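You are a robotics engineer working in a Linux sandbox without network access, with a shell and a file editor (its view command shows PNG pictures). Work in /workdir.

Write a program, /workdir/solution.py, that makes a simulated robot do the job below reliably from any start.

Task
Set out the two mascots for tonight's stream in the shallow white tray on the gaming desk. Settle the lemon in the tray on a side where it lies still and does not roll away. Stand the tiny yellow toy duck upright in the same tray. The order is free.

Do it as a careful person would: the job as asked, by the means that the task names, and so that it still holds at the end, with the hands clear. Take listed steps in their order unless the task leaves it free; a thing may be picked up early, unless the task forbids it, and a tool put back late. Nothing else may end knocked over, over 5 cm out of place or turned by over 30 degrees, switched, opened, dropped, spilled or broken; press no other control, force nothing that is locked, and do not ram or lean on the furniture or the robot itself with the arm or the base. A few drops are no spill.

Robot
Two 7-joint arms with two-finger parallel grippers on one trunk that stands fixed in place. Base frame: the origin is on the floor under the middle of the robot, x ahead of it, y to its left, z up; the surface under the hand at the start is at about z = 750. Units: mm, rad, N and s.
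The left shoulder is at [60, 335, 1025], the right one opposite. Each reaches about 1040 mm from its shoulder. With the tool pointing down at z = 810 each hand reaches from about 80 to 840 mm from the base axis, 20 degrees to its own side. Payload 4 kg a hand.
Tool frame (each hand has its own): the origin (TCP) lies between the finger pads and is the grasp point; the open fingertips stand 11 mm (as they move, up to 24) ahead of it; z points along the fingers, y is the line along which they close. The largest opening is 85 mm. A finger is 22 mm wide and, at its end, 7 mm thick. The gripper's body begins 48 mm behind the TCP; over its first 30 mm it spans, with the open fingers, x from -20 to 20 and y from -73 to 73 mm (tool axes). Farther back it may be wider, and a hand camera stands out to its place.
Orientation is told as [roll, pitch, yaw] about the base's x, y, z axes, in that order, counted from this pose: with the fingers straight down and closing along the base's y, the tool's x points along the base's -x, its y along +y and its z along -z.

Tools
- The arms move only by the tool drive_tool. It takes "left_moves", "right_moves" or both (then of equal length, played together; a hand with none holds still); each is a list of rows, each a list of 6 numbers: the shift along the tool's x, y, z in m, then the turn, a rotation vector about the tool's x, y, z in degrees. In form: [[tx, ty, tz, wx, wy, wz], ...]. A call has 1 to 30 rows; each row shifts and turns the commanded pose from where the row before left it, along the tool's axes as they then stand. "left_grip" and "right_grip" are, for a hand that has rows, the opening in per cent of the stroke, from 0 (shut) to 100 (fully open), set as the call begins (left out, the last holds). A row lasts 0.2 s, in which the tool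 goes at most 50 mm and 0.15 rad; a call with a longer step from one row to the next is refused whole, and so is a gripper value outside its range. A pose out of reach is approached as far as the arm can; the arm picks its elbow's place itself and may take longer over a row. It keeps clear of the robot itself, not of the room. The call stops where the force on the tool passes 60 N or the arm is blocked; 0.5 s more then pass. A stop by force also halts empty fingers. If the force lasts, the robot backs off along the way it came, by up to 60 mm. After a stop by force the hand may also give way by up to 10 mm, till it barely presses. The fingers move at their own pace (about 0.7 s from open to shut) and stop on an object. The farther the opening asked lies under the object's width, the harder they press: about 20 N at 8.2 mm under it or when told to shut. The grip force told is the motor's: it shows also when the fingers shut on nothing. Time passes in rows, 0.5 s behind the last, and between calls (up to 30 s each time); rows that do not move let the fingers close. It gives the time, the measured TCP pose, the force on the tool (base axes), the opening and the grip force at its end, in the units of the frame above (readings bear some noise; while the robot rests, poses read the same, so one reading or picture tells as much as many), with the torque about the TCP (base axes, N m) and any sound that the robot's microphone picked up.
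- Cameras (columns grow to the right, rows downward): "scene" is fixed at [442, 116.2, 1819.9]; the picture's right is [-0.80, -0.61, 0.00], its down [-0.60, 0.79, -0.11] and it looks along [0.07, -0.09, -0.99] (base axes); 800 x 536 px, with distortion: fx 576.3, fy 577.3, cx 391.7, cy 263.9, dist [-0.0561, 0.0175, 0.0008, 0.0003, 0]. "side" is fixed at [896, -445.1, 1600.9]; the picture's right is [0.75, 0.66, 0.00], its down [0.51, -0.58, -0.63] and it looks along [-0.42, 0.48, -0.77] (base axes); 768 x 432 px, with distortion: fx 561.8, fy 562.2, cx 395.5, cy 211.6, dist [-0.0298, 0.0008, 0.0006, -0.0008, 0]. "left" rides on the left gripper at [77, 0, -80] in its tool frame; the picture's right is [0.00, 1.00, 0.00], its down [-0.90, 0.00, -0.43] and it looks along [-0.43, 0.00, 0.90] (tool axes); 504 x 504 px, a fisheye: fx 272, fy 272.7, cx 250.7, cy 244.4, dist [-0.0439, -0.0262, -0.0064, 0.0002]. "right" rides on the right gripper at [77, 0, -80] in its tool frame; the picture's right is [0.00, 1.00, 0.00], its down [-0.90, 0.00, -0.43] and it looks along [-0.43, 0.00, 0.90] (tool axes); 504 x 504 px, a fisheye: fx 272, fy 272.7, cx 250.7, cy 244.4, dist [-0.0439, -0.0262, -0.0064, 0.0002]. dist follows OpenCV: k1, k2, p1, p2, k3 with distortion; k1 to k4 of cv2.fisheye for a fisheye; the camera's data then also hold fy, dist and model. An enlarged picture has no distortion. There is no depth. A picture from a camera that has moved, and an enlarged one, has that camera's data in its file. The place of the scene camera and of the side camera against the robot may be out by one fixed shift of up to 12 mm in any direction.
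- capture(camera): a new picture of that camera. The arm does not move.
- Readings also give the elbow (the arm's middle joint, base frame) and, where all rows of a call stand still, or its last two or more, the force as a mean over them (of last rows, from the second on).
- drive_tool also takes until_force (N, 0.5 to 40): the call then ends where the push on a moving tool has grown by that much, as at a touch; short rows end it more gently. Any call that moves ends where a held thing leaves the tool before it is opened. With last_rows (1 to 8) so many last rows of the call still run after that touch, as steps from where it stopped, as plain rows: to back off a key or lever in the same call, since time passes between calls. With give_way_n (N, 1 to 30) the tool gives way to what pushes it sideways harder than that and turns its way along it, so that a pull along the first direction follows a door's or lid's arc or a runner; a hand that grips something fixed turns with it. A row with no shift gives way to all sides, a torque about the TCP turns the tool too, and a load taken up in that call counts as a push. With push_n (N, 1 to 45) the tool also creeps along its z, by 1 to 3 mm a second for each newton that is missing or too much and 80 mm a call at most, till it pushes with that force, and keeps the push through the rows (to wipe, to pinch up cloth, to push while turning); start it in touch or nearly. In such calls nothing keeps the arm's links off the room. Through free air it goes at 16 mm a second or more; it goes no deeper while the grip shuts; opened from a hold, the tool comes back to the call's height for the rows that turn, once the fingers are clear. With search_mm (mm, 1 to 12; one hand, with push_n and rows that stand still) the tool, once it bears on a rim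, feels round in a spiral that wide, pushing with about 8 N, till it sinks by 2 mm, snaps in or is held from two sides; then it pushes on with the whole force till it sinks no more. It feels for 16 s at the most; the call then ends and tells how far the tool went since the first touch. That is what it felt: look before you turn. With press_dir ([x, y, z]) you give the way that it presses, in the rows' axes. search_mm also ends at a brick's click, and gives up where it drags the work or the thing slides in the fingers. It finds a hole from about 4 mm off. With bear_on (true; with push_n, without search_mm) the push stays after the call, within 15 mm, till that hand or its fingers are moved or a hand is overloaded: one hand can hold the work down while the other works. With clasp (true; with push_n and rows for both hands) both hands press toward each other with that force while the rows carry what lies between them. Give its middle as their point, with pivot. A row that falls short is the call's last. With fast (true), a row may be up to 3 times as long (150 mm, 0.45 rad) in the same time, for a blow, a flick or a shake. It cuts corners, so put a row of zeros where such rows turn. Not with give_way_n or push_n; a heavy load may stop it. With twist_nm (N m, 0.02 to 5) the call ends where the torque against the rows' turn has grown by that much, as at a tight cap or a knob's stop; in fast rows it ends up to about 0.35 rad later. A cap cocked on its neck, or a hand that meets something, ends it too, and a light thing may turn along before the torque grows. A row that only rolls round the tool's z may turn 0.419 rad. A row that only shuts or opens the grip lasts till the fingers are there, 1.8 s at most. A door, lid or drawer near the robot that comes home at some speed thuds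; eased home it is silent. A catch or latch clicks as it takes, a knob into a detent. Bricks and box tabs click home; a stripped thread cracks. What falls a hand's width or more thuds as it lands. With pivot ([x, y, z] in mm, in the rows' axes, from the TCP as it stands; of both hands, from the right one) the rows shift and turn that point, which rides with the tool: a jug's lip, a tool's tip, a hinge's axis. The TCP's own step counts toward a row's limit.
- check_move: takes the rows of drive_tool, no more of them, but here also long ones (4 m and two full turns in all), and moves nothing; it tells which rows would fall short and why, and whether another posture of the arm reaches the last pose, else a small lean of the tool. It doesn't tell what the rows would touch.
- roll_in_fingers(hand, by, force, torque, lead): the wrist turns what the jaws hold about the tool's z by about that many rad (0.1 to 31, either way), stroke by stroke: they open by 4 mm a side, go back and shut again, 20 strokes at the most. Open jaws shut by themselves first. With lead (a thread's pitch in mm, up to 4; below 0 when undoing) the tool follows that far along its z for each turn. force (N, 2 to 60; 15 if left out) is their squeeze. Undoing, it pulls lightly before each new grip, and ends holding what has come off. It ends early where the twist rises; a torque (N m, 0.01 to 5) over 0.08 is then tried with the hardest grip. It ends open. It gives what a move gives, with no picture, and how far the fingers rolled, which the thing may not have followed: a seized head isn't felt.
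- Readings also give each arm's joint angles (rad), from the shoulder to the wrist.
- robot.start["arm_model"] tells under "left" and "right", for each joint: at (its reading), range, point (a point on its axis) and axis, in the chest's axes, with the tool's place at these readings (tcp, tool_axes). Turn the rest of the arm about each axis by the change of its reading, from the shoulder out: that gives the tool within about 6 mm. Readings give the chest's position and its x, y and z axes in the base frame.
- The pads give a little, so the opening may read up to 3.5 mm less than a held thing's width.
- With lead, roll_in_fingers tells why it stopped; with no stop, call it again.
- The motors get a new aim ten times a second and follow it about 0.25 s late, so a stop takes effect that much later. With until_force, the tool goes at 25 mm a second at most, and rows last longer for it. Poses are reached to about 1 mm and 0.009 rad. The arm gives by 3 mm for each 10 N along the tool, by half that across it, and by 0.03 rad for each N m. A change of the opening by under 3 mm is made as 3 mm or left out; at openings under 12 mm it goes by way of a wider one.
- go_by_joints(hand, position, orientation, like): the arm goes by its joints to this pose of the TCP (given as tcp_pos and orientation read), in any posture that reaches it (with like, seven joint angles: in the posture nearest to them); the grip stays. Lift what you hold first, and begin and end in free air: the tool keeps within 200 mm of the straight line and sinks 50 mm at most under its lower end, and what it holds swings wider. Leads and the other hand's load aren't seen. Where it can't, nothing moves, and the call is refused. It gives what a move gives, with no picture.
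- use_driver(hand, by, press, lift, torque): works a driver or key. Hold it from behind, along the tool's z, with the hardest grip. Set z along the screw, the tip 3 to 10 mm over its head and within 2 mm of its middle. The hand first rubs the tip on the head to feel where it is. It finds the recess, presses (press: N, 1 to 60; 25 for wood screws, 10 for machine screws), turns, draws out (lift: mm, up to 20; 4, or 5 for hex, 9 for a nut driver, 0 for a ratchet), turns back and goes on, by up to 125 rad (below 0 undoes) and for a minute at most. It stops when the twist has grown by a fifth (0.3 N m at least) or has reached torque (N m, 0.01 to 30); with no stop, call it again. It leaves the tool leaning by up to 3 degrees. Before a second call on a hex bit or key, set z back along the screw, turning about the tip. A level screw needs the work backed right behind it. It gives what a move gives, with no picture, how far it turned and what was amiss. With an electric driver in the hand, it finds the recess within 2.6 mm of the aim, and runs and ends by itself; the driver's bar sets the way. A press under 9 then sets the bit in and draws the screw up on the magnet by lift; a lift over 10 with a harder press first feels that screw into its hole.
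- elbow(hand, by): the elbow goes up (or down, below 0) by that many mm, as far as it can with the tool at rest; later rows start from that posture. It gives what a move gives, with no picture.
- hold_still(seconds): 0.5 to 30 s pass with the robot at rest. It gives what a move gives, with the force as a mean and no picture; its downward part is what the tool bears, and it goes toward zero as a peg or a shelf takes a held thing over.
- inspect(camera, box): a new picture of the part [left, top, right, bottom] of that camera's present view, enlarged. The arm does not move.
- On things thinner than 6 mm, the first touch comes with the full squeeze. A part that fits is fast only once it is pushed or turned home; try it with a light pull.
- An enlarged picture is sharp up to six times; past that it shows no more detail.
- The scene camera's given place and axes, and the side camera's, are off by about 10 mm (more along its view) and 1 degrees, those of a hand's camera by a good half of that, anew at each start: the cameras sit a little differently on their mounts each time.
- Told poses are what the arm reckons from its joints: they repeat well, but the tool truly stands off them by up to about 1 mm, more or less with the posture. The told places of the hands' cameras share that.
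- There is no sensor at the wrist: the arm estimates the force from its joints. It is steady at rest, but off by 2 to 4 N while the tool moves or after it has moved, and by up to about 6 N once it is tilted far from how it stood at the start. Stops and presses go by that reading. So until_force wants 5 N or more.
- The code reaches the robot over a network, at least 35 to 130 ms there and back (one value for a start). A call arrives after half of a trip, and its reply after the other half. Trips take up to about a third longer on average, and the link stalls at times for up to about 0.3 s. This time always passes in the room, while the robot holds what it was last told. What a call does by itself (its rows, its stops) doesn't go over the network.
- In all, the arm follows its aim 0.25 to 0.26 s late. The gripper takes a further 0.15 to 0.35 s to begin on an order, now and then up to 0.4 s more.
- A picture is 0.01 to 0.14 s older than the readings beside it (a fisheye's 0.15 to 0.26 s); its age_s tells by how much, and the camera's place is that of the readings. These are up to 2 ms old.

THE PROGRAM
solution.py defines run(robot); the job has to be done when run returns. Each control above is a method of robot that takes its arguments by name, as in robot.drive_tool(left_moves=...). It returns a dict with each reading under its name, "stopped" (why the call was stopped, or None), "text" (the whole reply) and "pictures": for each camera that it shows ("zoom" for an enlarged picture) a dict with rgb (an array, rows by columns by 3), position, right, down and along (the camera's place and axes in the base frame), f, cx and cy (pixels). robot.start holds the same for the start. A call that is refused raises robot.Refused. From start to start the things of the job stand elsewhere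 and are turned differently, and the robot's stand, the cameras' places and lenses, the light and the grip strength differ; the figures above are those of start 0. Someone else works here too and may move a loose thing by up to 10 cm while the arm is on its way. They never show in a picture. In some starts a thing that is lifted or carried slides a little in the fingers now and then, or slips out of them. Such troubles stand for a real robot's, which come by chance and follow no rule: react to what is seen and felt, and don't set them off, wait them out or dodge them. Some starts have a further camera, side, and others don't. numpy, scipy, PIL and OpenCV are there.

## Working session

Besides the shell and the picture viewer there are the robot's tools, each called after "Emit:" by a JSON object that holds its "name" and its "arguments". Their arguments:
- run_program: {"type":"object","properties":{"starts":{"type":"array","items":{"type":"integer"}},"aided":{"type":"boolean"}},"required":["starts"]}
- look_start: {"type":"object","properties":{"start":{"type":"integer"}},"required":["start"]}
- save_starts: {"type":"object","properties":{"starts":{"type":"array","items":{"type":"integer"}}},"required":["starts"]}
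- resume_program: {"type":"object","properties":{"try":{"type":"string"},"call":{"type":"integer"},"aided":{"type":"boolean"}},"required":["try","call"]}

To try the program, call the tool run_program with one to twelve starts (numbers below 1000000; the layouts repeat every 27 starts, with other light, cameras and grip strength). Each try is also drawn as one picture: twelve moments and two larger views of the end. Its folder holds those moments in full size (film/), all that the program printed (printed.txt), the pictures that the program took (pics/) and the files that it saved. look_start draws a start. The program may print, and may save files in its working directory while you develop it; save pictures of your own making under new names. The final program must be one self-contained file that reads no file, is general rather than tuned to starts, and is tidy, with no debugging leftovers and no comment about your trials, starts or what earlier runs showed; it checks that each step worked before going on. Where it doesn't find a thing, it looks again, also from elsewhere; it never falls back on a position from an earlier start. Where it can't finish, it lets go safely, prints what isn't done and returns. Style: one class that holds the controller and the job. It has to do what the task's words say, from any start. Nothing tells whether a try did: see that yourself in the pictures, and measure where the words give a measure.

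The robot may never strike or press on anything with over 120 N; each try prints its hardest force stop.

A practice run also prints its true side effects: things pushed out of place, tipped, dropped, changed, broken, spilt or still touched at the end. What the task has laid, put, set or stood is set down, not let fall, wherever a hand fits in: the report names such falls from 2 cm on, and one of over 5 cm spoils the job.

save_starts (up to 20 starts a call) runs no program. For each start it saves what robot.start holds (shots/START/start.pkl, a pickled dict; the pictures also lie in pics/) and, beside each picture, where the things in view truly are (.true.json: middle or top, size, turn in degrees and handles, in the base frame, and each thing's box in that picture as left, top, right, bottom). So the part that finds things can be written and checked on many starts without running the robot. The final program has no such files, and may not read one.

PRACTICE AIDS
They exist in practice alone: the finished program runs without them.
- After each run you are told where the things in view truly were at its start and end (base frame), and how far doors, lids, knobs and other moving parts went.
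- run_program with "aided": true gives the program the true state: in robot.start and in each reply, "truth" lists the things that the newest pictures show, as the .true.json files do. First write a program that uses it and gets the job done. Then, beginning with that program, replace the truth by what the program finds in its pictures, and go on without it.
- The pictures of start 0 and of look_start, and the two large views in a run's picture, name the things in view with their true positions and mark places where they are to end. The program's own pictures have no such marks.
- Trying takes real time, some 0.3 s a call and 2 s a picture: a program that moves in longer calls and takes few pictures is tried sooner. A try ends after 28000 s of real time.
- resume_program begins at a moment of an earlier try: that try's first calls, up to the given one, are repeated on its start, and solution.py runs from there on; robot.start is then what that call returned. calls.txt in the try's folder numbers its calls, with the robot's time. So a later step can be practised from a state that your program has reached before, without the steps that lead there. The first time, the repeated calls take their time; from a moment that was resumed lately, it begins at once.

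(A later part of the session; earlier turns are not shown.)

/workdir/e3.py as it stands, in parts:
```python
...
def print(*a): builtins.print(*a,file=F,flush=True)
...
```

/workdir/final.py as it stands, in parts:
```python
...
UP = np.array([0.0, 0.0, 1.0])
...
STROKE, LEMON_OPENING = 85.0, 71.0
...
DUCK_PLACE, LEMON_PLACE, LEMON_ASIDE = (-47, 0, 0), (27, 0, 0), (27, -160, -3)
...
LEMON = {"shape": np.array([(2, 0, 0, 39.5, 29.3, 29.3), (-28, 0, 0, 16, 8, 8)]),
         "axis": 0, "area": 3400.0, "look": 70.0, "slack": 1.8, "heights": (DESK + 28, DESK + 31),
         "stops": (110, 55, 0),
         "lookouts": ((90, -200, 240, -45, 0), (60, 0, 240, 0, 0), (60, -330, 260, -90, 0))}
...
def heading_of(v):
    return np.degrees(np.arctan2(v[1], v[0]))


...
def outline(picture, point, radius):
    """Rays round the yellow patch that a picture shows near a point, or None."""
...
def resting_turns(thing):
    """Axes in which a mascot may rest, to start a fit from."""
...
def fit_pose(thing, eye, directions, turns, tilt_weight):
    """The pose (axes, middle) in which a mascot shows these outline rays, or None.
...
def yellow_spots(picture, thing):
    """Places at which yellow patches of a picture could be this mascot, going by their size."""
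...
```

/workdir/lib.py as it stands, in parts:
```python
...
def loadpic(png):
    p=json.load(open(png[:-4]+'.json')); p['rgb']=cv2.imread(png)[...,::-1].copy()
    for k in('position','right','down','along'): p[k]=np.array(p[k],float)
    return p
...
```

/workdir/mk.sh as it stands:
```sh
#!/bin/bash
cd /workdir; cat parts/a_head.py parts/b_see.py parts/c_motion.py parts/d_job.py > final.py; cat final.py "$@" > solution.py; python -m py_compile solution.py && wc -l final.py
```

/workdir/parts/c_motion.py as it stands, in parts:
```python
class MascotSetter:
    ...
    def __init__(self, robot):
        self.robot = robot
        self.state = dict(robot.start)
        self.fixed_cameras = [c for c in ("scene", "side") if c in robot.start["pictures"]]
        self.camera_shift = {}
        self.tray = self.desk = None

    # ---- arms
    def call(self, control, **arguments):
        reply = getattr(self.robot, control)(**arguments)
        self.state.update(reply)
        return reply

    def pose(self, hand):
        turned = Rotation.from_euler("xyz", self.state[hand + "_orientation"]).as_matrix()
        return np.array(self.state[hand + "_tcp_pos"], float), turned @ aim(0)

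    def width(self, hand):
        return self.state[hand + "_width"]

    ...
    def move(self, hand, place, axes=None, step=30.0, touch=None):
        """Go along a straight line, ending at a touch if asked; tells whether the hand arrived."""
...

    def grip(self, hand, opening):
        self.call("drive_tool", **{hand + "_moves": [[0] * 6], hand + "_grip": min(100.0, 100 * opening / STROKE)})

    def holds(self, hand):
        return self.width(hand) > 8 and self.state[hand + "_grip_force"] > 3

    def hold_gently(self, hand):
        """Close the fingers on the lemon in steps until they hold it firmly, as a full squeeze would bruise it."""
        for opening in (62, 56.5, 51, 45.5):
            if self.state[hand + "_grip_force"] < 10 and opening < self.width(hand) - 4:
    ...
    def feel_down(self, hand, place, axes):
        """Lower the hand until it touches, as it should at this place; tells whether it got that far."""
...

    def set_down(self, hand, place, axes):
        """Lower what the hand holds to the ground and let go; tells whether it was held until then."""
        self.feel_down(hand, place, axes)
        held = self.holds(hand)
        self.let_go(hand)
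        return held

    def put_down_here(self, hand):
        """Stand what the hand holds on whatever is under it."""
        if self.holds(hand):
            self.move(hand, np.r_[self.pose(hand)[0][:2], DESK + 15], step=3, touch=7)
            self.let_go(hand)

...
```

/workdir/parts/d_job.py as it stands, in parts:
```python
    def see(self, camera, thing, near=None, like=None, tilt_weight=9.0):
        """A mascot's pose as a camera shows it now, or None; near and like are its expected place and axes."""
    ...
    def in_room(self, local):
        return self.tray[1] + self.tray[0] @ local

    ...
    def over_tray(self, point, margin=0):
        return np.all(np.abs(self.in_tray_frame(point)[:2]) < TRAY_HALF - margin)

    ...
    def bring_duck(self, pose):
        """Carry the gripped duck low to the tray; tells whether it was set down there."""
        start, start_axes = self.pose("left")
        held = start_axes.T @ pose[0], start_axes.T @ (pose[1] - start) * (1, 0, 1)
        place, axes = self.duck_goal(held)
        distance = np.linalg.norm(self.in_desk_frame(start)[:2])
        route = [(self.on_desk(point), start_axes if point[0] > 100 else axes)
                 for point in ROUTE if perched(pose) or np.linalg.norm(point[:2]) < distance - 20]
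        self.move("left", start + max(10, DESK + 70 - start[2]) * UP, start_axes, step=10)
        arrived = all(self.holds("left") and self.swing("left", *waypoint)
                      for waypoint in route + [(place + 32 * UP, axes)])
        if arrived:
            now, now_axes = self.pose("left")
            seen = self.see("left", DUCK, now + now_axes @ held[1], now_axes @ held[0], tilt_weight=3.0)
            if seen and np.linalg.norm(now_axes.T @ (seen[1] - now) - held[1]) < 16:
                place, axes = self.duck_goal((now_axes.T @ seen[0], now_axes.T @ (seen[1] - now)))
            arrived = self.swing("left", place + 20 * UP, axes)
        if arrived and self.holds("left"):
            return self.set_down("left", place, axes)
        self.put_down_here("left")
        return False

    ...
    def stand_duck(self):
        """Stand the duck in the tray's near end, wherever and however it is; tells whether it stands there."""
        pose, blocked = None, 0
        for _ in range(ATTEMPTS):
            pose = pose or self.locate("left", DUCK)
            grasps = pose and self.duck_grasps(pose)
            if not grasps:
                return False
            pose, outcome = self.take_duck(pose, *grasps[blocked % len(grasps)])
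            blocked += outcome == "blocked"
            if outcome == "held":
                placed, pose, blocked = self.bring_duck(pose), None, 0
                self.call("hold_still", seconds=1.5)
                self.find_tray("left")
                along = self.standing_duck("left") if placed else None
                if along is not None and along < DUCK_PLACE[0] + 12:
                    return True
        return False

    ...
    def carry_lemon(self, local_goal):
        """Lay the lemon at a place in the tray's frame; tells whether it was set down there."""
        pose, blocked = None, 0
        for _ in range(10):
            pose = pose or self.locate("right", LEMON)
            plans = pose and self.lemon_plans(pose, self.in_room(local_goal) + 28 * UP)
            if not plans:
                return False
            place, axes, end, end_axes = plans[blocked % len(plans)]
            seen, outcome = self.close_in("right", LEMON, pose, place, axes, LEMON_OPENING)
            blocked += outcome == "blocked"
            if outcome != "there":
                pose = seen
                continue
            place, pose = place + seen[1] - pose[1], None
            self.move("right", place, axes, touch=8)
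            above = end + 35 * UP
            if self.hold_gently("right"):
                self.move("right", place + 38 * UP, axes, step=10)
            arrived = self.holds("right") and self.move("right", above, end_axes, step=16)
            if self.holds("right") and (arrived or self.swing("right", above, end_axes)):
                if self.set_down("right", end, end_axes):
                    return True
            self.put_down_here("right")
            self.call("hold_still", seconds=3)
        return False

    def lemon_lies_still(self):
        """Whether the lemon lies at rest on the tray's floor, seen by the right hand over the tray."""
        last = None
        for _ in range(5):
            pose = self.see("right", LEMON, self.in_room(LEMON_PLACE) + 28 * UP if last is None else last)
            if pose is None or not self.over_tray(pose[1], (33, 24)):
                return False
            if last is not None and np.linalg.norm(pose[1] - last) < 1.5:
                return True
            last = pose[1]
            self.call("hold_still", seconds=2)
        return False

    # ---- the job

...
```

```bash
cd /workdir && sed -n 20,125p runs/021_start108/log.txt | cut -c1-230
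```

```text
locate => True
grasps ['hd 34 sl 35 sh (0, 0) lift 0', 'hd 28 sl 35 sh (0, 0) lift 0']
take_duck
  . 22 go l t25 [739.5 257.5 941.2] q [ 0.2  0.8 -0.3  1.3  0.9  0.9  1.7] F [ 0.8 -1.5  0.6] w 40.0 0.0 
  . 23 dr l t26 [739.6 257.6 941.1] q [ 0.2  0.8 -0.3  1.3  0.9  0.9  1.7] F [ 0.8 -1.5  0.6] w 40.0 0.1 
  see 25 left duck [777.8 286.7 856.1] yaw -73 tilt 1 crown -180 ERR [ 0.4  0.6 -0.9] true tilt 0
  . 26 dr l t29 [760.8 273.3 908. ] q [ 0.1  0.8 -0.3  1.3  0.9  0.8  1.7] F [ 1.9 -1.3  0.1] w 40.0 0.0 
  see 28 left duck [777.3 286.9 855.9] yaw -72 tilt 1 crown -174 ERR [-0.1  0.8 -1.1] true tilt 0
  . 29 dr l t31 [774.6 283.1 880.2] q [ 0.1  0.9 -0.2  1.3  0.9  0.8  1.7] F [-0.4  0.3  0.9] w 40.0 0.0 
  see 31 left duck [777.5 287.  856.2] yaw -73 tilt 0 crown 111 ERR [ 0.1  0.9 -0.8] true tilt 0
  . 32 dr l t32 [775.7 284.2 880.2] q [ 0.1  0.9 -0.2  1.3  0.9  0.8  1.7] F [-0.8 -0.7 -0.1] w 40.0 0.1 
  feel_down left
    . 33 dr l t36 [774.5 282.4 873.1] q [ 0.1  0.9 -0.2  1.3  0.9  0.8  1.7] F [ 0.8 -0.5  1.3] w 40.0 0.1 stopped in row 14 (left hand): the force on the tool changed by as much as 
  feel_down => True
  . 34 dr l t37 [774.8 282.7 873.8] q [ 0.1  0.9 -0.2  1.3  0.9  0.8  1.7] F [ 0.8 -0.5 -0.2] w 40.0 0.0 
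  . 35 dr l t38 [774.8 282.6 874.7] q [ 0.1  0.9 -0.2  1.3  1.   0.8  1.7] F [ 0.3 -0.2 -0.2] w 19.2 32.0 
take_duck => held
bring_duck
  . 36 dr l t39 [774.5 282.8 883.1] q [ 0.1  0.9 -0.2  1.3  0.9  0.8  1.7] F [ 1.2 -0.2 -1.8] w 19.2 31.8 
  . 37 go l t40 [770.2 291.3 884.7] q [ 0.1  0.9 -0.2  1.3  0.9  0.8  1.7] F [ 1.1 -1.2 -0.8] w 19.2 31.6 
  . 38 go l t41 [749.2 221.1 883.9] q [ 0.2  0.9 -0.2  1.3  0.9  0.9  1.6] F [ 0.1 -0.5 -1.1] w 19.2 31.8 
  . 39 go l t42 [716.6  72.7 829.7] q [ 0.5  1.  -0.2  1.1  0.9  1.   1.4] F [0.4 0.9 0.3] w 19.2 31.7 
  . 40 go l t44 [588.4  50.5 830.1] q [ 0.6  0.9 -0.3  1.5  1.   1.   1.1] F [ 2.  -0.8 -0.2] w 19.2 32.0 
  . 41 go l t47 [523.4  14.9 830.3] q [ 0.6  0.8 -0.4  2.   1.7  0.8  0.8] F [2.4 1.  1.2] w 19.2 31.3 
  . 42 go l t49 [459.1 -21.  830.2] q [ 0.6  0.6 -0.4  2.1  2.1  0.4  0.9] F [ 0.4 -0.3  1.9] w 19.2 31.5 
  . 43 go l t51 [ 337.9 -109.6  811. ] q [ 1.   0.7 -0.3  2.1  1.8  0.6  0.8] F [ 0.4 -0.7  0.1] w 19.2 31.2 
  see 45 left duck [ 340.4 -110.8  795.9] yaw -165 tilt 15 crown 46 ERR [-0.8  0.5  0.2] true tilt 15
  . 46 go l t53 [ 336.8 -113.3  802.8] q [ 1.2  0.8 -0.3  2.   1.6  0.8  1. ] F [ 2.8 -0.1  1.7] w 19.2 31.7 
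  feel_down left
    . 47 dr l t54 [ 337.3 -112.8  787.6] q [ 1.2  0.8 -0.3  2.   1.7  0.8  0.9] F [ 1.5 -1.6  2.3] w 19.2 32.1 
    . 48 dr l t57 [ 337.1 -113.7  780.5] q [ 1.2  0.8 -0.3  2.   1.6  0.8  0.9] F [ 1.5 -0.5  3.2] w 19.2 31.8 stopped in row 12 (left hand): the force on the tool changed by as much as 
  feel_down => True
  . 49 dr l t58 [ 337.4 -113.7  781.3] q [ 1.2  0.8 -0.3  2.   1.6  0.8  0.9] F [2.  0.  3.6] w 33.6 0.1 
  . 50 dr l t60 [ 316.3 -109.4  820.6] q [ 1.2  0.7 -0.3  2.   1.5  0.9  1. ] F [ 0.6 -0.6 -0.3] w 33.6 0.0 
bring_duck => True
find_tray left
  . 52 dr l t64 [ 303.3 -105.5  869.4] q [ 1.2  0.6 -0.4  2.   1.4  0.9  1.2] F [ 0.4 -0.6  0.3] w 33.6 0.1 
  . 53 go l t66 [ 373.9 -107.9  893.7] q [ 1.   0.7 -0.3  1.5  0.8  1.2  1.7] F [-0.5 -0.4 -0.4] w 33.6 0.0 
  . 54 go l t68 [ 444.3 -111.4  917.8] q [ 0.7  0.8 -0.3  1.1  0.2  1.2  2.1] F [-0.3  0.1 -0.6] w 33.6 0.0 
find_tray => (array([ 385.7, -116.1,  753. ]), np.float64(1.0))
standing_duck left
  see 57 left duck [ 340.6 -116.4  758. ] yaw -165 tilt 1 crown 138 ERR [-0.6 -0.9 -3. ] true tilt 0
standing_duck => -45.11562975370055
. 58 go l t72 [ 450.1  110.1 1029.9] q [ 0.2  0.4 -0.5  1.5  0.2  1.3  2.5] F [-0.9  0.9  0.9] w 33.6 0.1 
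calibrate right
  . 59 go r t74 [ 387.3 -283.   944.9] q [-0.6  0.3 -0.9  2.   0.3  1.   2.3] F [ 1.1 -0.1  0.8] w 85.1 0.1 
  . 60 go r t76 [ 345.3 -115.6  869.9] q [ 0.1  0.5 -0.8  2.   0.5  0.8  2. ] F [ 1.3 -0.4  1.1] w 85.1 0.0 
  . 61 dr r t78 [ 345.7 -116.2  838.2] q [ 0.1  0.6 -0.7  2.1  0.5  0.7  2. ] F [0.2 0.5 0.4] w 85.1 0.0 
  . 62 dr r t79 [ 345.7 -116.3  838.5] q [ 0.1  0.6 -0.7  2.1  0.5  0.7  2. ] F [0.4 0.6 0.4] w 40.3 0.0 
  find_tray right
    . 66 dr r t82 [ 345.6 -116.1  883.3] q [ 0.   0.5 -0.8  2.   0.4  0.8  2. ] F [-0.5  0.5 -0.7] w 40.3 0.1 
    . 67 go r t84 [ 440.6 -116.5  917.2] q [ 0.1  0.5 -0.7  1.7  0.4  1.   2.3] F [-0.5 -0.3  0.5] w 40.3 0.1 
  find_tray => (array([ 384. , -112.8,  753. ]), np.float64(0.2))
calibrate => {'left': array([0.4, 3.6, 1.4]), 'right': array([ 0.3, -1.2,  2. ])}
carry_lemon
  locate right
    see 70 right lemon [ 464.1 -306.1  778. ] yaw -76 tilt 8 crown 104 ERR [-3.9  2.9  0. ] true tilt 0
    . 71 go r t87 [ 518.8 -307.2  915.8] q [-0.4  0.6 -0.6  1.6  0.4  1.1  2.8] F [0.2 1.7 0.3] w 40.3 0.1 
    see 73 right lemon [ 467.1 -307.6  778. ] yaw -77 tilt 1 crown 103 ERR [-0.9  1.4  0. ] true tilt 0
  locate => True
  lplans 12 [array([ 0.,  0., -7.])] [  76.3 -196.7   25. ]
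  . 74 go r t92 [ 467.3 -307.5  895.1] q [-0.4  0.5 -0.7  1.8  0.4  0.9  1.4] F [1.3 0.8 0.1] w 40.3 0.1 
  . 75 dr r t94 [ 467.4 -307.4  895.1] q [-0.4  0.5 -0.7  1.8  0.4  0.9  1.4] F [ 1.3  0.8 -0.1] w 71.5 0.1 
  see 77 right lemon [ 470.3 -308.1  779. ] yaw -78 tilt 4 crown 102 ERR [2.3 0.9 1. ] true tilt 0
  . 78 dr r t97 [ 470.3 -307.8  840.8] q [-0.4  0.6 -0.6  1.9  0.5  0.8  1.3] F [-0.5 -0.7  0.5] w 71.5 0.0 
  see 80 right lemon [ 470.2 -308.6  778.8] yaw -78 tilt 6 crown 102 ERR [2.2 0.4 0.8] true tilt 0
  . 81 dr r t100 [ 470.1 -309.2  785.6] q [-0.3  0.7 -0.5  2.   0.6  0.6  1.2] F [-0.2  0.8  1.2] w 71.5 0.1 
  see 83 right lemon [ 469.9 -308.7  778.3] yaw -77 tilt 9 crown 103 ERR [1.9 0.3 0.3] true tilt 0
  . 84 dr r t101 [ 469.8 -308.6  786. ] q [-0.3  0.7 -0.5  2.   0.6  0.6  1.2] F [0.5 0.3 1.2] w 71.5 0.0 
  . 85 dr r t102 [ 470.1 -309.   786. ] q [-0.3  0.7 -0.5  2.   0.6  0.6  1.2] F [0.6 0.4 1.1] w 62.4 0.0 
  . 86 dr r t104 [ 470.  -309.   786.2] q [-0.3  0.7 -0.5  2.   0.6  0.6  1.2] F [ 0.2 -0.2  0.9] w 57.3 1.8 
  . 87 dr r t105 [ 469.9 -308.9  786.7] q [-0.3  0.7 -0.5  2.   0.6  0.6  1.2] F [0.  0.  2.4] w 54.7 15.4 
  . 88 dr r t106 [ 469.7 -308.1  822.5] q [-0.3  0.6 -0.6  1.9  0.5  0.7  1.3] F [ 0.9  1.  -2.7] w 55.2 13.2 
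  . 89 dr r t109 [ 411.4 -112.2  821.6] q [-0.   0.8 -0.9  1.9  0.8  0.9  1.9] F [ 0.3 -0.1 -1.5] w 55.2 13.3 
  feel_down right
    . 90 dr r t111 [ 410.7 -113.5  793.9] q [ 0.   0.8 -0.8  1.9  0.8  0.8  1.8] F [ 0.7  0.5 -1.3] w 55.2 13.6 
    . 91 dr r t113 [ 410.7 -112.7  789.7] q [ 0.   0.8 -0.8  1.9  0.8  0.8  1.8] F [-0.9  0.   0.7] w 55.2 13.2 stopped in row 8 (right hand): the force on the tool changed by as much as 
  feel_down => True
  . 92 dr r t115 [ 410.7 -112.7  789.7] q [ 0.   0.8 -0.8  1.9  0.8  0.8  1.8] F [-0.7  0.4  0.2] w 69.1 0.0 
  . 93 dr r t116 [ 410.5 -113.7  835.1] q [-0.   0.7 -0.9  1.9  0.7  0.9  1.9] F [ 0.   1.1 -1.5] w 69.1 0.1 
carry_lemon => True
find_tray right
  . 94 dr r t118 [ 410.5 -113.1  879.4] q [-0.1  0.7 -1.   1.8  0.7  1.   2. ] F [-0.6  0.5 -1.5] w 69.1 0.0 
  . 95 go r t119 [ 438.6 -112.6  918.2] q [ 0.1  0.5 -0.7  1.7  0.4  1.   2.3] F [ 0.7 -0.7 -1.2] w 69.1 0.0 
find_tray => (array([ 384.1, -112.7,  753. ]), np.float64(0.2))
lemon_lies_still
  see 98 right lemon [ 409.8 -111.4  778.1] yaw 0 tilt 3 crown -180 ERR [ 0.8  2.6 -2.9] true tilt 0
  see 101 right lemon [ 409.8 -111.3  778.1] yaw 0 tilt 3 crown -180 ERR [ 0.8  2.7 -2.9] true tilt 0
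lemon_lies_still => True
standing_duck right
  see 103 right duck [ 339.2 -112.1  758.7] yaw -166 tilt 1 crown -67 ERR [-2.   3.3 -2.3] true tilt 0
standing_duck => -44.921219973226826
put_down_here right
put_down_here => None
. 104 go r t126 [ 434.3 -281.7  968.7] q [-0.5  0.4 -0.8  1.8  0.3  1.1  2.3] F [ 1.4  1.6 -0.7] w 69.1 0.0 
. 105 go r t128 [ 429.4 -450.1 1019.9] q [-1.   0.3 -0.9  1.7  0.3  1.3  2.4] F [-0.6  1.3 -0.9] w 69.1 0.1 
put_down_here left
put_down_here => None
```

```bash
cd /workdir && cat > solution.py <<'EOF'
def run(robot):
    def show(r):
        print({k: r[k] for k in r if k.startswith('left_') and 'joint' not in k}, r.get('stopped'))
    show(robot.start)
    print(robot.start.get('text'))
    for _ in range(3):
        show(robot.hold_still(seconds=0.5))
EOF
```

```text
(no output)
```

Emit:
{"name": "resume_program", "arguments": {"try": "runs/020_start107", "call": 42}}

```text
start 107: the program ran to its end; ended at 59 s after 3 calls; force stops 0; side effects: duck is still touched; picture: runs/022_start107/film.png
truly, at the start (base frame, mm): lemon middle [327.0, -371.0, 778.0], turned 112.0 degrees; badge blanks tray top [390.0, -210.0, 753.0], turned -90.0 degrees; toy duck middle [773.0, 185.0, 862.0], turned -61.0 degrees; monitor mono key middle [585.0, 94.0, 790.0], slid to -0.0 (shut 0.0, open 3.0); monitor volume knob middle [604.0, 162.0, 803.0], turned to 90.0 degrees (shut 0.0, open 270.0); headphone level knob middle [644.0, 101.0, 808.0], turned to 40.0 degrees (shut 0.0, open 270.0); stream pad live key middle [454.0, 100.0, 772.0], slid to -0.0 (shut 0.0, open 3.0); stream pad intro key middle [452.0, 74.0, 772.0], slid to -0.0 (shut 0.0, open 3.0); desk microphone middle [478.0, 305.0, 947.0],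 turned -28.0 degrees; stream pad desk key middle [450.0, 48.0, 772.0], slid to -0.0 (shut 0.0, open 3.0); monitor mute key middle [567.0, 222.0, 790.0], slid to -0.0 (shut 0.0, open 3.0); stream pad mute key middle [428.0, 102.0, 772.0], slid to -0.0 (shut 0.0, open 3.0); stream pad clip key middle [426.0, 76.0, 772.0], slid to -0.0 (shut 0.0, open 3.0); stream pad booth key middle [448.0, 21.0, 772.0], slid to -0.0 (shut 0.0, open 3.0); input trim knob middle [626.0, 232.0, 808.0], turned to 130.0 degrees (shut 0.0, open 270.0); monitor controller middle [625.0, 165.0, 781.0], turned -82.0 degrees
truly, at the end (base frame, mm): lemon middle [327.0, -371.0, 778.0], turned 112.0 degrees; badge blanks tray top [390.0, -210.0, 753.0], turned -90.0 degrees; toy duck middle [783.0, 235.0, 872.0], turned -70.0 degrees; audio interface middle [774.0, 225.0, 827.0], turned -84.0 degrees; interface input key middle [731.0, 212.0, 833.0], slid to -0.0 (shut 0.0, open 3.0); interface gain knob middle [730.0, 180.0, 829.0], turned to 0.0 degrees (shut 0.0, open 270.0); sample card box middle [775.0, 225.0, 777.0], turned -84.0 degrees; input trim knob middle [626.0, 232.0, 808.0], turned to 130.0 degrees (shut 0.0, open 270.0); monitor controller middle [625.0, 165.0, 781.0], turned -82.0 degrees; headphone level knob middle [644.0, 101.0, 808.0], turned to 40.0 degrees (shut 0.0, open 270.0); monitor volume knob middle [604.0, 162.0, 803.0], turned to 90.0 degrees (shut 0.0, open 270.0); left studio speaker middle [895.0, 295.0, 1067.0], turned -62.0 degrees; monitor mute key middle [567.0, 222.0, 790.0], slid to -0.0 (shut 0.0, open 3.0); monitor mono key middle [585.0, 94.0, 790.0], slid to -0.0 (shut 0.0, open 3.0); midi keyboard d three key middle [557.0, -441.0, 777.0],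 turned to -0.0 degrees (shut 0.0, open 4.0); midi keyboard e three key middle [562.0, -461.0, 777.0], turned to -0.0 degrees (shut 0.0, open 4.0)
truly, parts that move: monitor mono key slides from 0 (shut) to 3 (open) mm: -0 at the start, -0 to -0 on the way, -0 at the end; monitor volume knob turns from 0 (shut) to 270 (open) degrees: 90 at the start, 90 to 90 on the way, 90 at the end; headphone level knob turns from 0 (shut) to 270 (open) degrees: 40 at the start, 40 to 40 on the way, 40 at the end; stream pad live key slides from 0 (shut) to 3 (open) mm: -0 at the start, -0 to -0 on the way, -0 at the end; stream pad intro key slides from 0 (shut) to 3 (open) mm: -0 at the start, -0 to -0 on the way, -0 at the end; stream pad desk key slides from 0 (shut) to 3 (open) mm: -0 at the start, -0 to -0 on the way, -0 at the end; monitor mute key slides from 0 (shut) to 3 (open) mm: -0 at the start, -0 to -0 on the way, -0 at the end; stream pad mute key slides from 0 (shut) to 3 (open) mm: -0 at the start, -0 to -0 on the way, -0 at the end
{'left_tcp_pos': [781.1, 233.5, 885.3], 'left_orientation': [0.004, -0.614, 0.647], 'left_contact_force': [-0.5, 0.3, 0.0], 'left_moment': [-0.14, -0.06, -0.21], 'left_width': 17.3, 'left_grip_force': 0.8, 'left_elbow': [387.9, 252.8, 1276.9]} None
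time_s: 55.3
left_tcp_pos: [781.1, 233.5, 885.3]
left_orientation: [0.004, -0.614, 0.647]
left_contact_force: [-0.5, 0.3, 0.0]
left_moment: [-0.14, -0.06, -0.21]
left_width: 17.3
left_grip_force: 0.8
left_joint angles: [0.246, 0.932, -0.202, 1.115, 0.874, 0.934, 1.67]
left_elbow: [387.9, 252.8, 1276.9]
right_tcp_pos: [429.9, -450.0, 1020.1]
right_orientation: [-0.002, 0.002, -0.787]
right_contact_force: [0.7, 1.2, -1.2]
right_moment: [-0.2, 0.09, 0.02]
right_width: 85.3
right_grip_force: 0.2
right_joint angles: [-0.976, 0.342, -0.888, 1.669, 0.276, 1.267, 2.386]
right_elbow: [130.1, -447.2, 1422.8]
left joints allow a turn about the tool's z of: [1.396, -5.76]
chest position: [0.0, -0.0, 1025.1]
chest axes: [[1.0, 0.0, 0.0], [0.0, 1.0, 0.0], [0.0, 0.0, 1.0]]
{'left_tcp_pos': [781.3, 233.0, 885.5], 'left_orientation': [0.004, -0.614, 0.647], 'left_contact_force': [-0.5, 0.2, 0.2], 'left_mean force': [-0.45, 0.31, 0.22], 'left_moment': [-0.15, -0.02, -0.18], 'left_width': 17.3, 'left_grip_force': 22.7, 'left_elbow': [387.9, 252.8, 1276.9]} None
{'left_tcp_pos': [781.4, 233.0, 885.7], 'left_orientation': [0.004, -0.614, 0.647], 'left_contact_force': [-0.4, 0.3, 0.2], 'left_mean force': [-0.43, 0.31, 0.2], 'left_moment': [-0.16, -0.01, -0.19], 'left_width': 17.3, 'left_grip_force': 23.1, 'left_elbow': [387.9, 252.8, 1276.9]} None
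{'left_tcp_pos': [781.4, 233.0, 885.6], 'left_orientation': [0.004, -0.614, 0.647], 'left_contact_force': [-0.4, 0.2, 0.3], 'left_mean force': [-0.43, 0.29, 0.2], 'left_moment': [-0.15, 0.0, -0.19], 'left_width': 17.3, 'left_grip_force': 22.3, 'left_elbow': [387.9, 252.8, 1276.9]} None
```

```bash
cd /workdir && sed -n 1,20p runs/021_start108/log.txt | cut -c1-230; grep -n "find_tray =>" runs/021_start100/log.txt runs/021_start107/log.txt; grep -c . runs/020_start100/calls.txt
```

```text
. 1 go r t2 [ 429.8 -450.4 1019.8] q [-1.   0.3 -0.9  1.7  0.3  1.3  2.4] F [0.5 0.9 0.9] w 85.1 0.1 
find_tray left
  . 2 go l t5 [ 394.6 -150.3  980.1] q [ 0.8  0.7 -0.3  1.   0.2  1.4  2.1] F [-0.3  0.6  1.9] w 85.1 0.1 
  . 4 go l t7 [ 443.2 -114.8  917.8] q [ 0.7  0.8 -0.3  1.1  0.2  1.3  2.1] F [-1.6  0.1  1.1] w 85.1 0.1 
find_tray => (array([ 389.8, -115.1,  753. ]), np.float64(0.3))
calibrate left
  . 6 go l t9 [ 349.7 -115.2  870.1] q [ 0.8  0.7 -0.3  1.4  0.2  1.   2. ] F [ 2.1 -0.1  0. ] w 85.1 0.1 
  . 7 dr l t11 [ 350.6 -114.5  837.5] q [ 0.8  0.8 -0.3  1.5  0.3  0.9  2. ] F [-0.7  0.5  1.3] w 85.1 0.1 
  . 8 dr l t12 [ 349.9 -114.5  838.2] q [ 0.8  0.8 -0.3  1.5  0.3  0.9  1.9] F [-0.8  0.6  0.9] w 40.0 0.1 
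  find_tray left
    . 12 dr l t15 [ 349.5 -114.9  883.3] q [ 0.8  0.7 -0.3  1.4  0.2  1.   2. ] F [ 0.4  1.  -0.5] w 40.0 0.1 
    . 13 go l t17 [ 444.7 -114.7  917.4] q [ 0.7  0.8 -0.3  1.1  0.2  1.3  2.1] F [0.6 1.7 0. ] w 40.0 0.0 
  find_tray => (array([ 389.4, -111.4,  753. ]), np.float64(0.4))
calibrate => {'left': array([0.4, 3.6, 1.4])}
locate left
  see 17 left duck [770.4 285.4 856.7] yaw -70 tilt 2 crown -150 ERR [-7.  -0.8 -0.3] true tilt 0
  . 18 go l t21 [571.7  61.6 948.7] q [ 0.4  0.6 -0.3  1.4  0.5  1.1  1.9] F [-0.3 -0.2  0.9] w 40.0 0.1 
  . 19 go l t22 [699.7 238.  980.2] q [ 0.2  0.6 -0.3  1.4  0.9  1.   1.7] F [ 0.4  0.1 -1.6] w 40.0 0.0 
  see 21 left duck [777.8 285.8 855. ] yaw -72 tilt 1 crown -180 ERR [ 0.4 -0.3 -2. ] true tilt 0
locate => True
runs/021_start100/log.txt:5:find_tray => (array([ 336.1, -159.4,  753. ]), np.float64(0.1))
runs/021_start100/log.txt:13:  find_tray => (array([ 340.6, -161.8,  753. ]), np.float64(0.1))
runs/021_start100/log.txt:53:find_tray => (array([ 340.4, -161.6,  753. ]), np.float64(-0.0))
runs/021_start100/log.txt:92:find_tray => (array([ 340.3, -161.8,  753. ]), np.float64(-0.1))
runs/021_start100/log.txt:105:  find_tray => (array([ 338.1, -161.6,  753. ]), np.float64(-0.2))
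runs/021_start100/log.txt:137:find_tray => (array([ 337.6, -161.3,  753. ]), np.float64(-0.1))
runs/021_start107/log.txt:7:find_tray => (array([ 388.1, -216.6,  753. ]), np.float64(-0.2))
runs/021_start107/log.txt:15:  find_tray => (array([ 388.2, -210.7,  753. ]), np.float64(-0.2))
runs/021_start107/log.txt:65:find_tray => (array([ 388.8, -209.9,  753. ]), np.float64(-0.1))
runs/021_start107/log.txt:104:find_tray => (array([ 388.7, -210.6,  753. ]), np.float64(-0.3))
runs/021_start107/log.txt:151:find_tray => (array([ 388.2, -210.7,  753. ]), np.float64(-0.2))
runs/021_start107/log.txt:164:  find_tray => (array([ 388. , -208.9,  753. ]), np.float64(-0.1))
runs/021_start107/log.txt:197:find_tray => (array([ 387.6, -208.5,  753. ]), np.float64(-0.2))
103
```

```bash
cd /workdir && python - <<'EOF'
import re
p='parts/c_motion.py'; s=open(p).read()
s=s.replace('''        self.camera_shift = {}
        self.tray''','''        self.camera_shift = {}
        self.openings = {"left": STROKE, "right": STROKE}
        self.tray''')
s=s.replace('''    def grip(self, hand, opening):
        self.call(''','''    def grip(self, hand, opening):
        self.openings[hand] = opening
        self.call(''')
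s=s.replace('''    def holds(self, hand):
        return self.width''','''    def holds(self, hand):
        """Whether the fingers squeeze something; as their force can sag for a moment, a doubt is read again."""
        for _ in range(3):
            if self.state[hand + "_grip_force"] <= 3 and self.width(hand) > self.openings[hand] + 1:
                self.call("hold_still", seconds=0.6)
        return self.width''')
s=s.replace('''    def set_down(self, hand, place, axes):
        """Lower what the hand holds to the ground and let go; tells whether it was held until then."""
        self.feel_down(hand, place, axes)
        held = self.holds(hand)
''','''    def set_down(self, hand, place, axes, ease=0.0):
        """Lower what the hand holds to the ground and let go; tells whether it was held until then.

        The hand first eases off by so much, lest a finger drag the ground along as it opens.
        """
        self.feel_down(hand, place, axes)
        if ease:
            self.move(hand, self.pose(hand)[0] + ease * UP)
        held = self.holds(hand)
''')
open(p,'w').write(s)
p='parts/d_job.py'; s=open(p).read()
s=s.replace('''            return self.set_down("left", place, axes)
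''','''            return self.set_down("left", place, axes, ease=1.0)
''')
s=s.replace('''                placed, pose, blocked = self.bring_duck(pose), None, 0
''','''                placed, pose, blocked = self.bring_duck(pose), None, 0
                if not placed:
                    print("The duck did not arrive in the fingers; looking for it again.")
''')
s=s.replace('''            self.put_down_here("right")
            self.call("hold_still", seconds=3)
''','''            self.put_down_here("right")
            print("The lemon did not arrive in the fingers; looking for it again.")
            self.call("hold_still", seconds=3)
''')
open(p,'w').write(s)
EOF
./mk.sh parts/dev.py; for n in 102 103 104 105; do echo == $n; awk '{printf "%s ", substr($4,1,2)}' runs/020_start$n/calls.txt | sed 's/ca in/S/g; s/dr/d/g; s/go/g/g; s/ho/\nHOLD/g'; echo; done
```

```text
988 final.py
== 102
g g g g ca g ca g d d 
HOLD S d g ca S in in S g g S in g d S d S d S d d d d d g g g g g g g 
HOLD d g g ca S g S in d g d d S d g d d S d S d S d d d d d g 
HOLD d g ca S g S d g d d S d S d S d d d d d g S g d d d d 
HOLD d g ca S in S g S d g g d d S d S d S d d d d d g g g g S in in in g d d d d 
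HOLD d g g ca S g g g d d 
HOLD S d g ca S g S g d S d S d S d d d d d d d d d d d d g ca S 
HOLD S S g 
== 103
g g g ca g ca g d d 
HOLD S d g ca S in g g S g d S d S in d g d S d S d S d d d d d g g g 
HOLD d g g ca S in g g S d g g d d S d S d S d d d d d g g g g S g d d d d 
HOLD d g ca S in S in g S d g g d d S d S d S d d d d d g g g 
HOLD d g ca S in g S d g d d S d S d S d d d d d g S g d d d d 
HOLD d g ca S in S in g S d g g d d S d S d S d d d d d g g g g S in in g d d d d 
HOLD d g g ca S g g g d d 
HOLD S d g ca S g S g d S d S d S d d d d d d d d d d d g ca S 
HOLD S S g 
== 104
g g g ca g ca g d d 
HOLD S d g ca S g g S g d S in g d S d S d S d d d d d g g g g g g g 
HOLD d g g ca S g S d g d d S d S d S d d d d d g S g d d d d 
HOLD d g ca S in S g S d g g d d S d S d S d d d d d g g g g S in in g d d d d 
HOLD d g g ca S g g g d d 
HOLD S d g ca S g S g d S d S d S d d d d d d d d d d d d g ca S 
HOLD S S g g 
== 105
g g g ca g ca g d d 
HOLD S d g ca S in g g S g d S d S d S d d d d d g g g g g g g S g d d d d 
HOLD d g g ca S g g g d d 
HOLD S d g ca S g S g d S d S d S d d d d d d d d d d d g ca S 
HOLD S 
HOLD S 
HOLD S 
HOLD S 
HOLD S S g S g d S d S d S d d d d d d d d d d d g ca S 
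HOLD S S g 
```

```bash
cd /workdir && sed -n 85,150p runs/020_start105/calls.txt | tr '\n' ';'; ls runs/020_start105/pics | tr '\n' ' ' | tail -c 1500; cat lib.py | head -40
```

```text
85 128.9 s drive_tool;86 130.1 s drive_tool;87 131.3 s drive_tool;88 133.2 s drive_tool;89 134.6 s drive_tool;90 138.8 s drive_tool;91 140.7 s drive_tool;92 143.2 s drive_tool;93 144.4 s drive_tool;94 146.2 s drive_tool;95 147.6 s drive_tool;96 156.6 s go_by_joints;97 156.7 s capture;98 157.4 s capture;99 157.5 s inspect;100 160.2 s hold_still;101 160.3 s capture;102 160.4 s inspect;103 163.1 s hold_still;104 163.2 s capture;105 163.3 s inspect;106 166.0 s hold_still;107 166.1 s capture;108 166.2 s inspect;109 168.9 s hold_still;110 169.0 s capture;111 169.2 s inspect;112 171.9 s hold_still;113 172.0 s capture;114 172.1 s inspect;115 172.8 s capture;116 172.9 s inspect;117 173.9 s go_by_joints;118 174.0 s capture;119 174.2 s inspect;120 184.5 s go_by_joints;121 185.3 s drive_tool;122 185.4 s capture;123 185.5 s inspect;124 188.4 s drive_tool;125 188.5 s capture;126 188.6 s inspect;127 191.4 s drive_tool;128 191.5 s capture;129 191.6 s inspect;130 192.5 s drive_tool;131 193.7 s drive_tool;132 194.7 s drive_tool;133 196.5 s drive_tool;134 197.9 s drive_tool;135 198.7 s drive_tool;136 200.5 s drive_tool;137 202.7 s drive_tool;138 203.9 s drive_tool;139 205.7 s drive_tool;140 207.1 s drive_tool;141 217.1 s go_by_joints;142 217.2 s capture;143 217.9 s capture;144 218.0 s inspect;145 220.7 s hold_still;146 220.8 s capture;147 220.8 s inspect;148 221.0 s capture;149 221.1 s inspect;150 224.6 s go_by_joints;left.json 030_left.png 031_zoom.json 031_zoom.png 033_left.json 033_left.png 034_zoom.json 034_zoom.png 037_left.json 037_left.png 038_zoom.json 038_zoom.png 054_left.json 054_left.png 055_zoom.json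 055_zoom.png 068_left.json 068_left.png 069_left.json 069_left.png 070_zoom.json 070_zoom.png 079_right.json 079_right.png 080_zoom.json 080_zoom.png 083_right.json 083_right.png 084_right.json 084_right.png 086_zoom.json 086_zoom.png 089_right.json 089_right.png 090_zoom.json 090_zoom.png 094_right.json 094_right.png 095_zoom.json 095_zoom.png 097_right.json 097_right.png 098_zoom.json 098_zoom.png 101_right.json 101_right.png 102_zoom.json 102_zoom.png 118_right.json 118_right.png 119_right.json 119_right.png 120_zoom.json 120_zoom.png 122_right.json 122_right.png 123_zoom.json 123_zoom.png 125_right.json 125_right.png 126_zoom.json 126_zoom.png 129_right.json 129_right.png 130_zoom.json 130_zoom.png 132_right.json 132_right.png 133_zoom.json 133_zoom.png 135_right.json 135_right.png 136_zoom.json 136_zoom.png 137_right.json 137_right.png 138_zoom.json 138_zoom.png 140_right.json 140_right.png 141_zoom.json 141_zoom.png 145_right.json 145_right.png 146_zoom.json 146_zoom.png 148_right.json 148_right.png 149_zoom.json 149_zoom.png 151_right.json 151_right.png 152_zoom.json 152_zoom.png 168_right.json 168_right.png 169_right.json 169_right.png 170_zoom.json 170_zoom.png 172_right.json 172_right.png 173_zoom.json 173_zoom.png 174_right.json 174_right.png 175_zoom.json 175_zoom.png import pickle, json, glob, numpy as np, cv2
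def load(n): return pickle.load(open(f'/workdir/shots/{n}/start.pkl','rb'))
def truth(n):
    T={}
    for f in glob.glob(f'/workdir/shots/{n}/pics/*.true.json'):
        for t in json.load(open(f))['things']: T[t['name']]=t
    return T
def origin(n):
    tr=truth(n)['badge blanks tray']; return np.array(tr.get('top',tr.get('centre')))*[1,1,0]
def loadpic(png):
    p=json.load(open(png[:-4]+'.json')); p['rgb']=cv2.imread(png)[...,::-1].copy()
    for k in('position','right','down','along'): p[k]=np.array(p[k],float)
    return p
def project(p,X):
    X=np.asarray(X,float); R=np.array([p['right'],p['down'],p['along']]); c=(X-p['position'])@R.T
    fx=p['f']; fy=p.get('fy',fx); d=p.get('dist')
    if p.get('model')=='fisheye':
        r=np.hypot(c[...,0],c[...,1])+1e-9; t=np.arctan2(r,c[...,2]); t2=t*t
        td=t*(1+t2*(d[0]+t2*(d[1]+t2*(d[2]+t2*d[3])))); x=c[...,0]/r*td; y=c[...,1]/r*td
    else:
        x=c[...,0]/c[...,2]; y=c[...,1]/c[...,2]
        if d is not None:
            r2=x*x+y*y; k=1+r2*(d[0]+r2*(d[1]+r2*d[4]))
            x,y=x*k+2*d[2]*x*y+d[3]*(r2+2*x*x), y*k+d[2]*(r2+2*y*y)+2*d[3]*x*y
    return np.stack([x*fx+p['cx'],y*fy+p['cy']],-1)
def ray(p,uv):
    uv=np.asarray(uv,float); fx=p['f']; fy=p.get('fy',fx); d=p.get('dist')
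    x=(uv[...,0]-p['cx'])/fx; y=(uv[...,1]-p['cy'])/fy
    if p.get('model')=='fisheye':
        td=np.hypot(x,y)+1e-9; t=td.copy()
        for _ in range(20):
            t2=t*t; t=np.minimum(td/(1+t2*(d[0]+t2*(d[1]+t2*(d[2]+t2*d[3])))),1.4)
        c=np.stack([x/td*np.sin(t),y/td*np.sin(t),np.cos(t)],-1)
    else:
        if d is not None:
            x0,y0=x,y
            for _ in range(10):
                r2=x*x+y*y; k=1+r2*(d[0]+r2*(d[1]+r2*d[4]))
                x,y=(x0-2*d[2]*x*y-d[3]*(r2+2*x*x))/k,(y0-d[2]*(r2+2*y*y)-2*d[3]*x*y)/k
        c=np.stack([x,y,np.ones_like(x)],-1); c/=np.linalg.norm(c,axis=-1,keepdims=True)
```

```bash
cd /workdir && python - <<'EOF'
import cv2,numpy as np
d='runs/020_start105/pics/'
ims=[cv2.resize(cv2.imread(d+'%03d_zoom.png'%n),(300,300)) for n in (120,123,126,130,133,136,138,141,146,170,173,175)]
cv2.imwrite('v/l105.png',np.vstack([np.hstack(ims[i:i+4]) for i in (0,4,8)]))
import sys; sys.path.insert(0,'.')
import final as F, lib
for n in (120,123,126,130,133,136,138,141,146,170,173):
    p=lib.loadpic(d+'%03d_zoom.png'%n)
    sp=F.yellow_spots(p,F.LEMON)
    if not sp: print(n,'none'); continue
    o=F.outline(p,sp[0],70)
    r=F.fit_pose(F.LEMON,p['position'],o,F.resting_turns(F.LEMON),9.0)
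    print(n, None if r is None else (r[1].round(1), round(F.heading_of(r[0][:,0]))))
EOF
```

```text
120 (array([ 404.7, -216.5,  778. ]), -1)
123 (array([ 404.7, -216.4,  778. ]), -1)
126 (array([ 404.7, -216.5,  778. ]), -1)
130 (array([ 404.7, -216.5,  778. ]), -1)
133 (array([ 408.4, -216.6,  778. ]), 179)
136 none
138 (array([ 404.8, -216.4,  778. ]), -1)
141 (array([ 407.6, -216.4,  778. ]), 179)
146 (array([ 418.4, -207.8,  780. ]), 179)
170 (array([ 405.7, -217.2,  778. ]), 4)
173 (array([ 405.7, -217.2,  778. ]), 4)
```

View /workdir/v/l105.png

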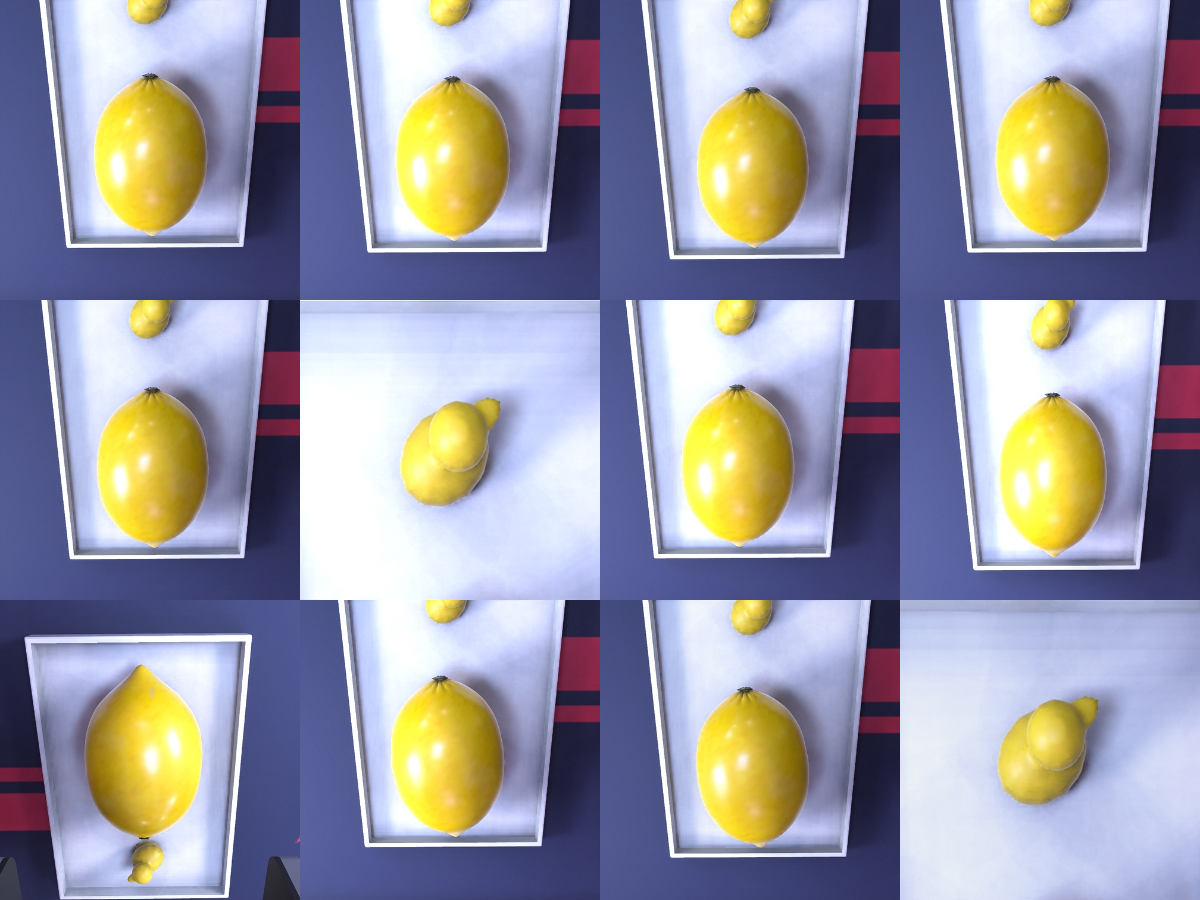

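```bash
cd /workdir && python - <<'EOF'
p='parts/d_job.py'; s=open(p).read()
old=s[s.index('        last = None\n        for _ in range(5):'):s.index('    # ---- the job')]
new='''        pose = self.see("right", LEMON, self.in_room(LEMON_PLACE) + 28 * UP)
        for _ in range(4):
            if pose is None or not self.over_tray(pose[1], (33, 24)):
                return False
            self.call("hold_still", seconds=2)
            last, pose = pose, self.see("right", LEMON, pose[1], pose[0])
            if pose and np.linalg.norm(pose[1] - last[1]) < 1.5:
                return True
        return False

'''
s=s.replace(old,new)
open(p,'w').write(s)
EOF
./mk.sh parts/dev.py
```

```text
987 final.py
```

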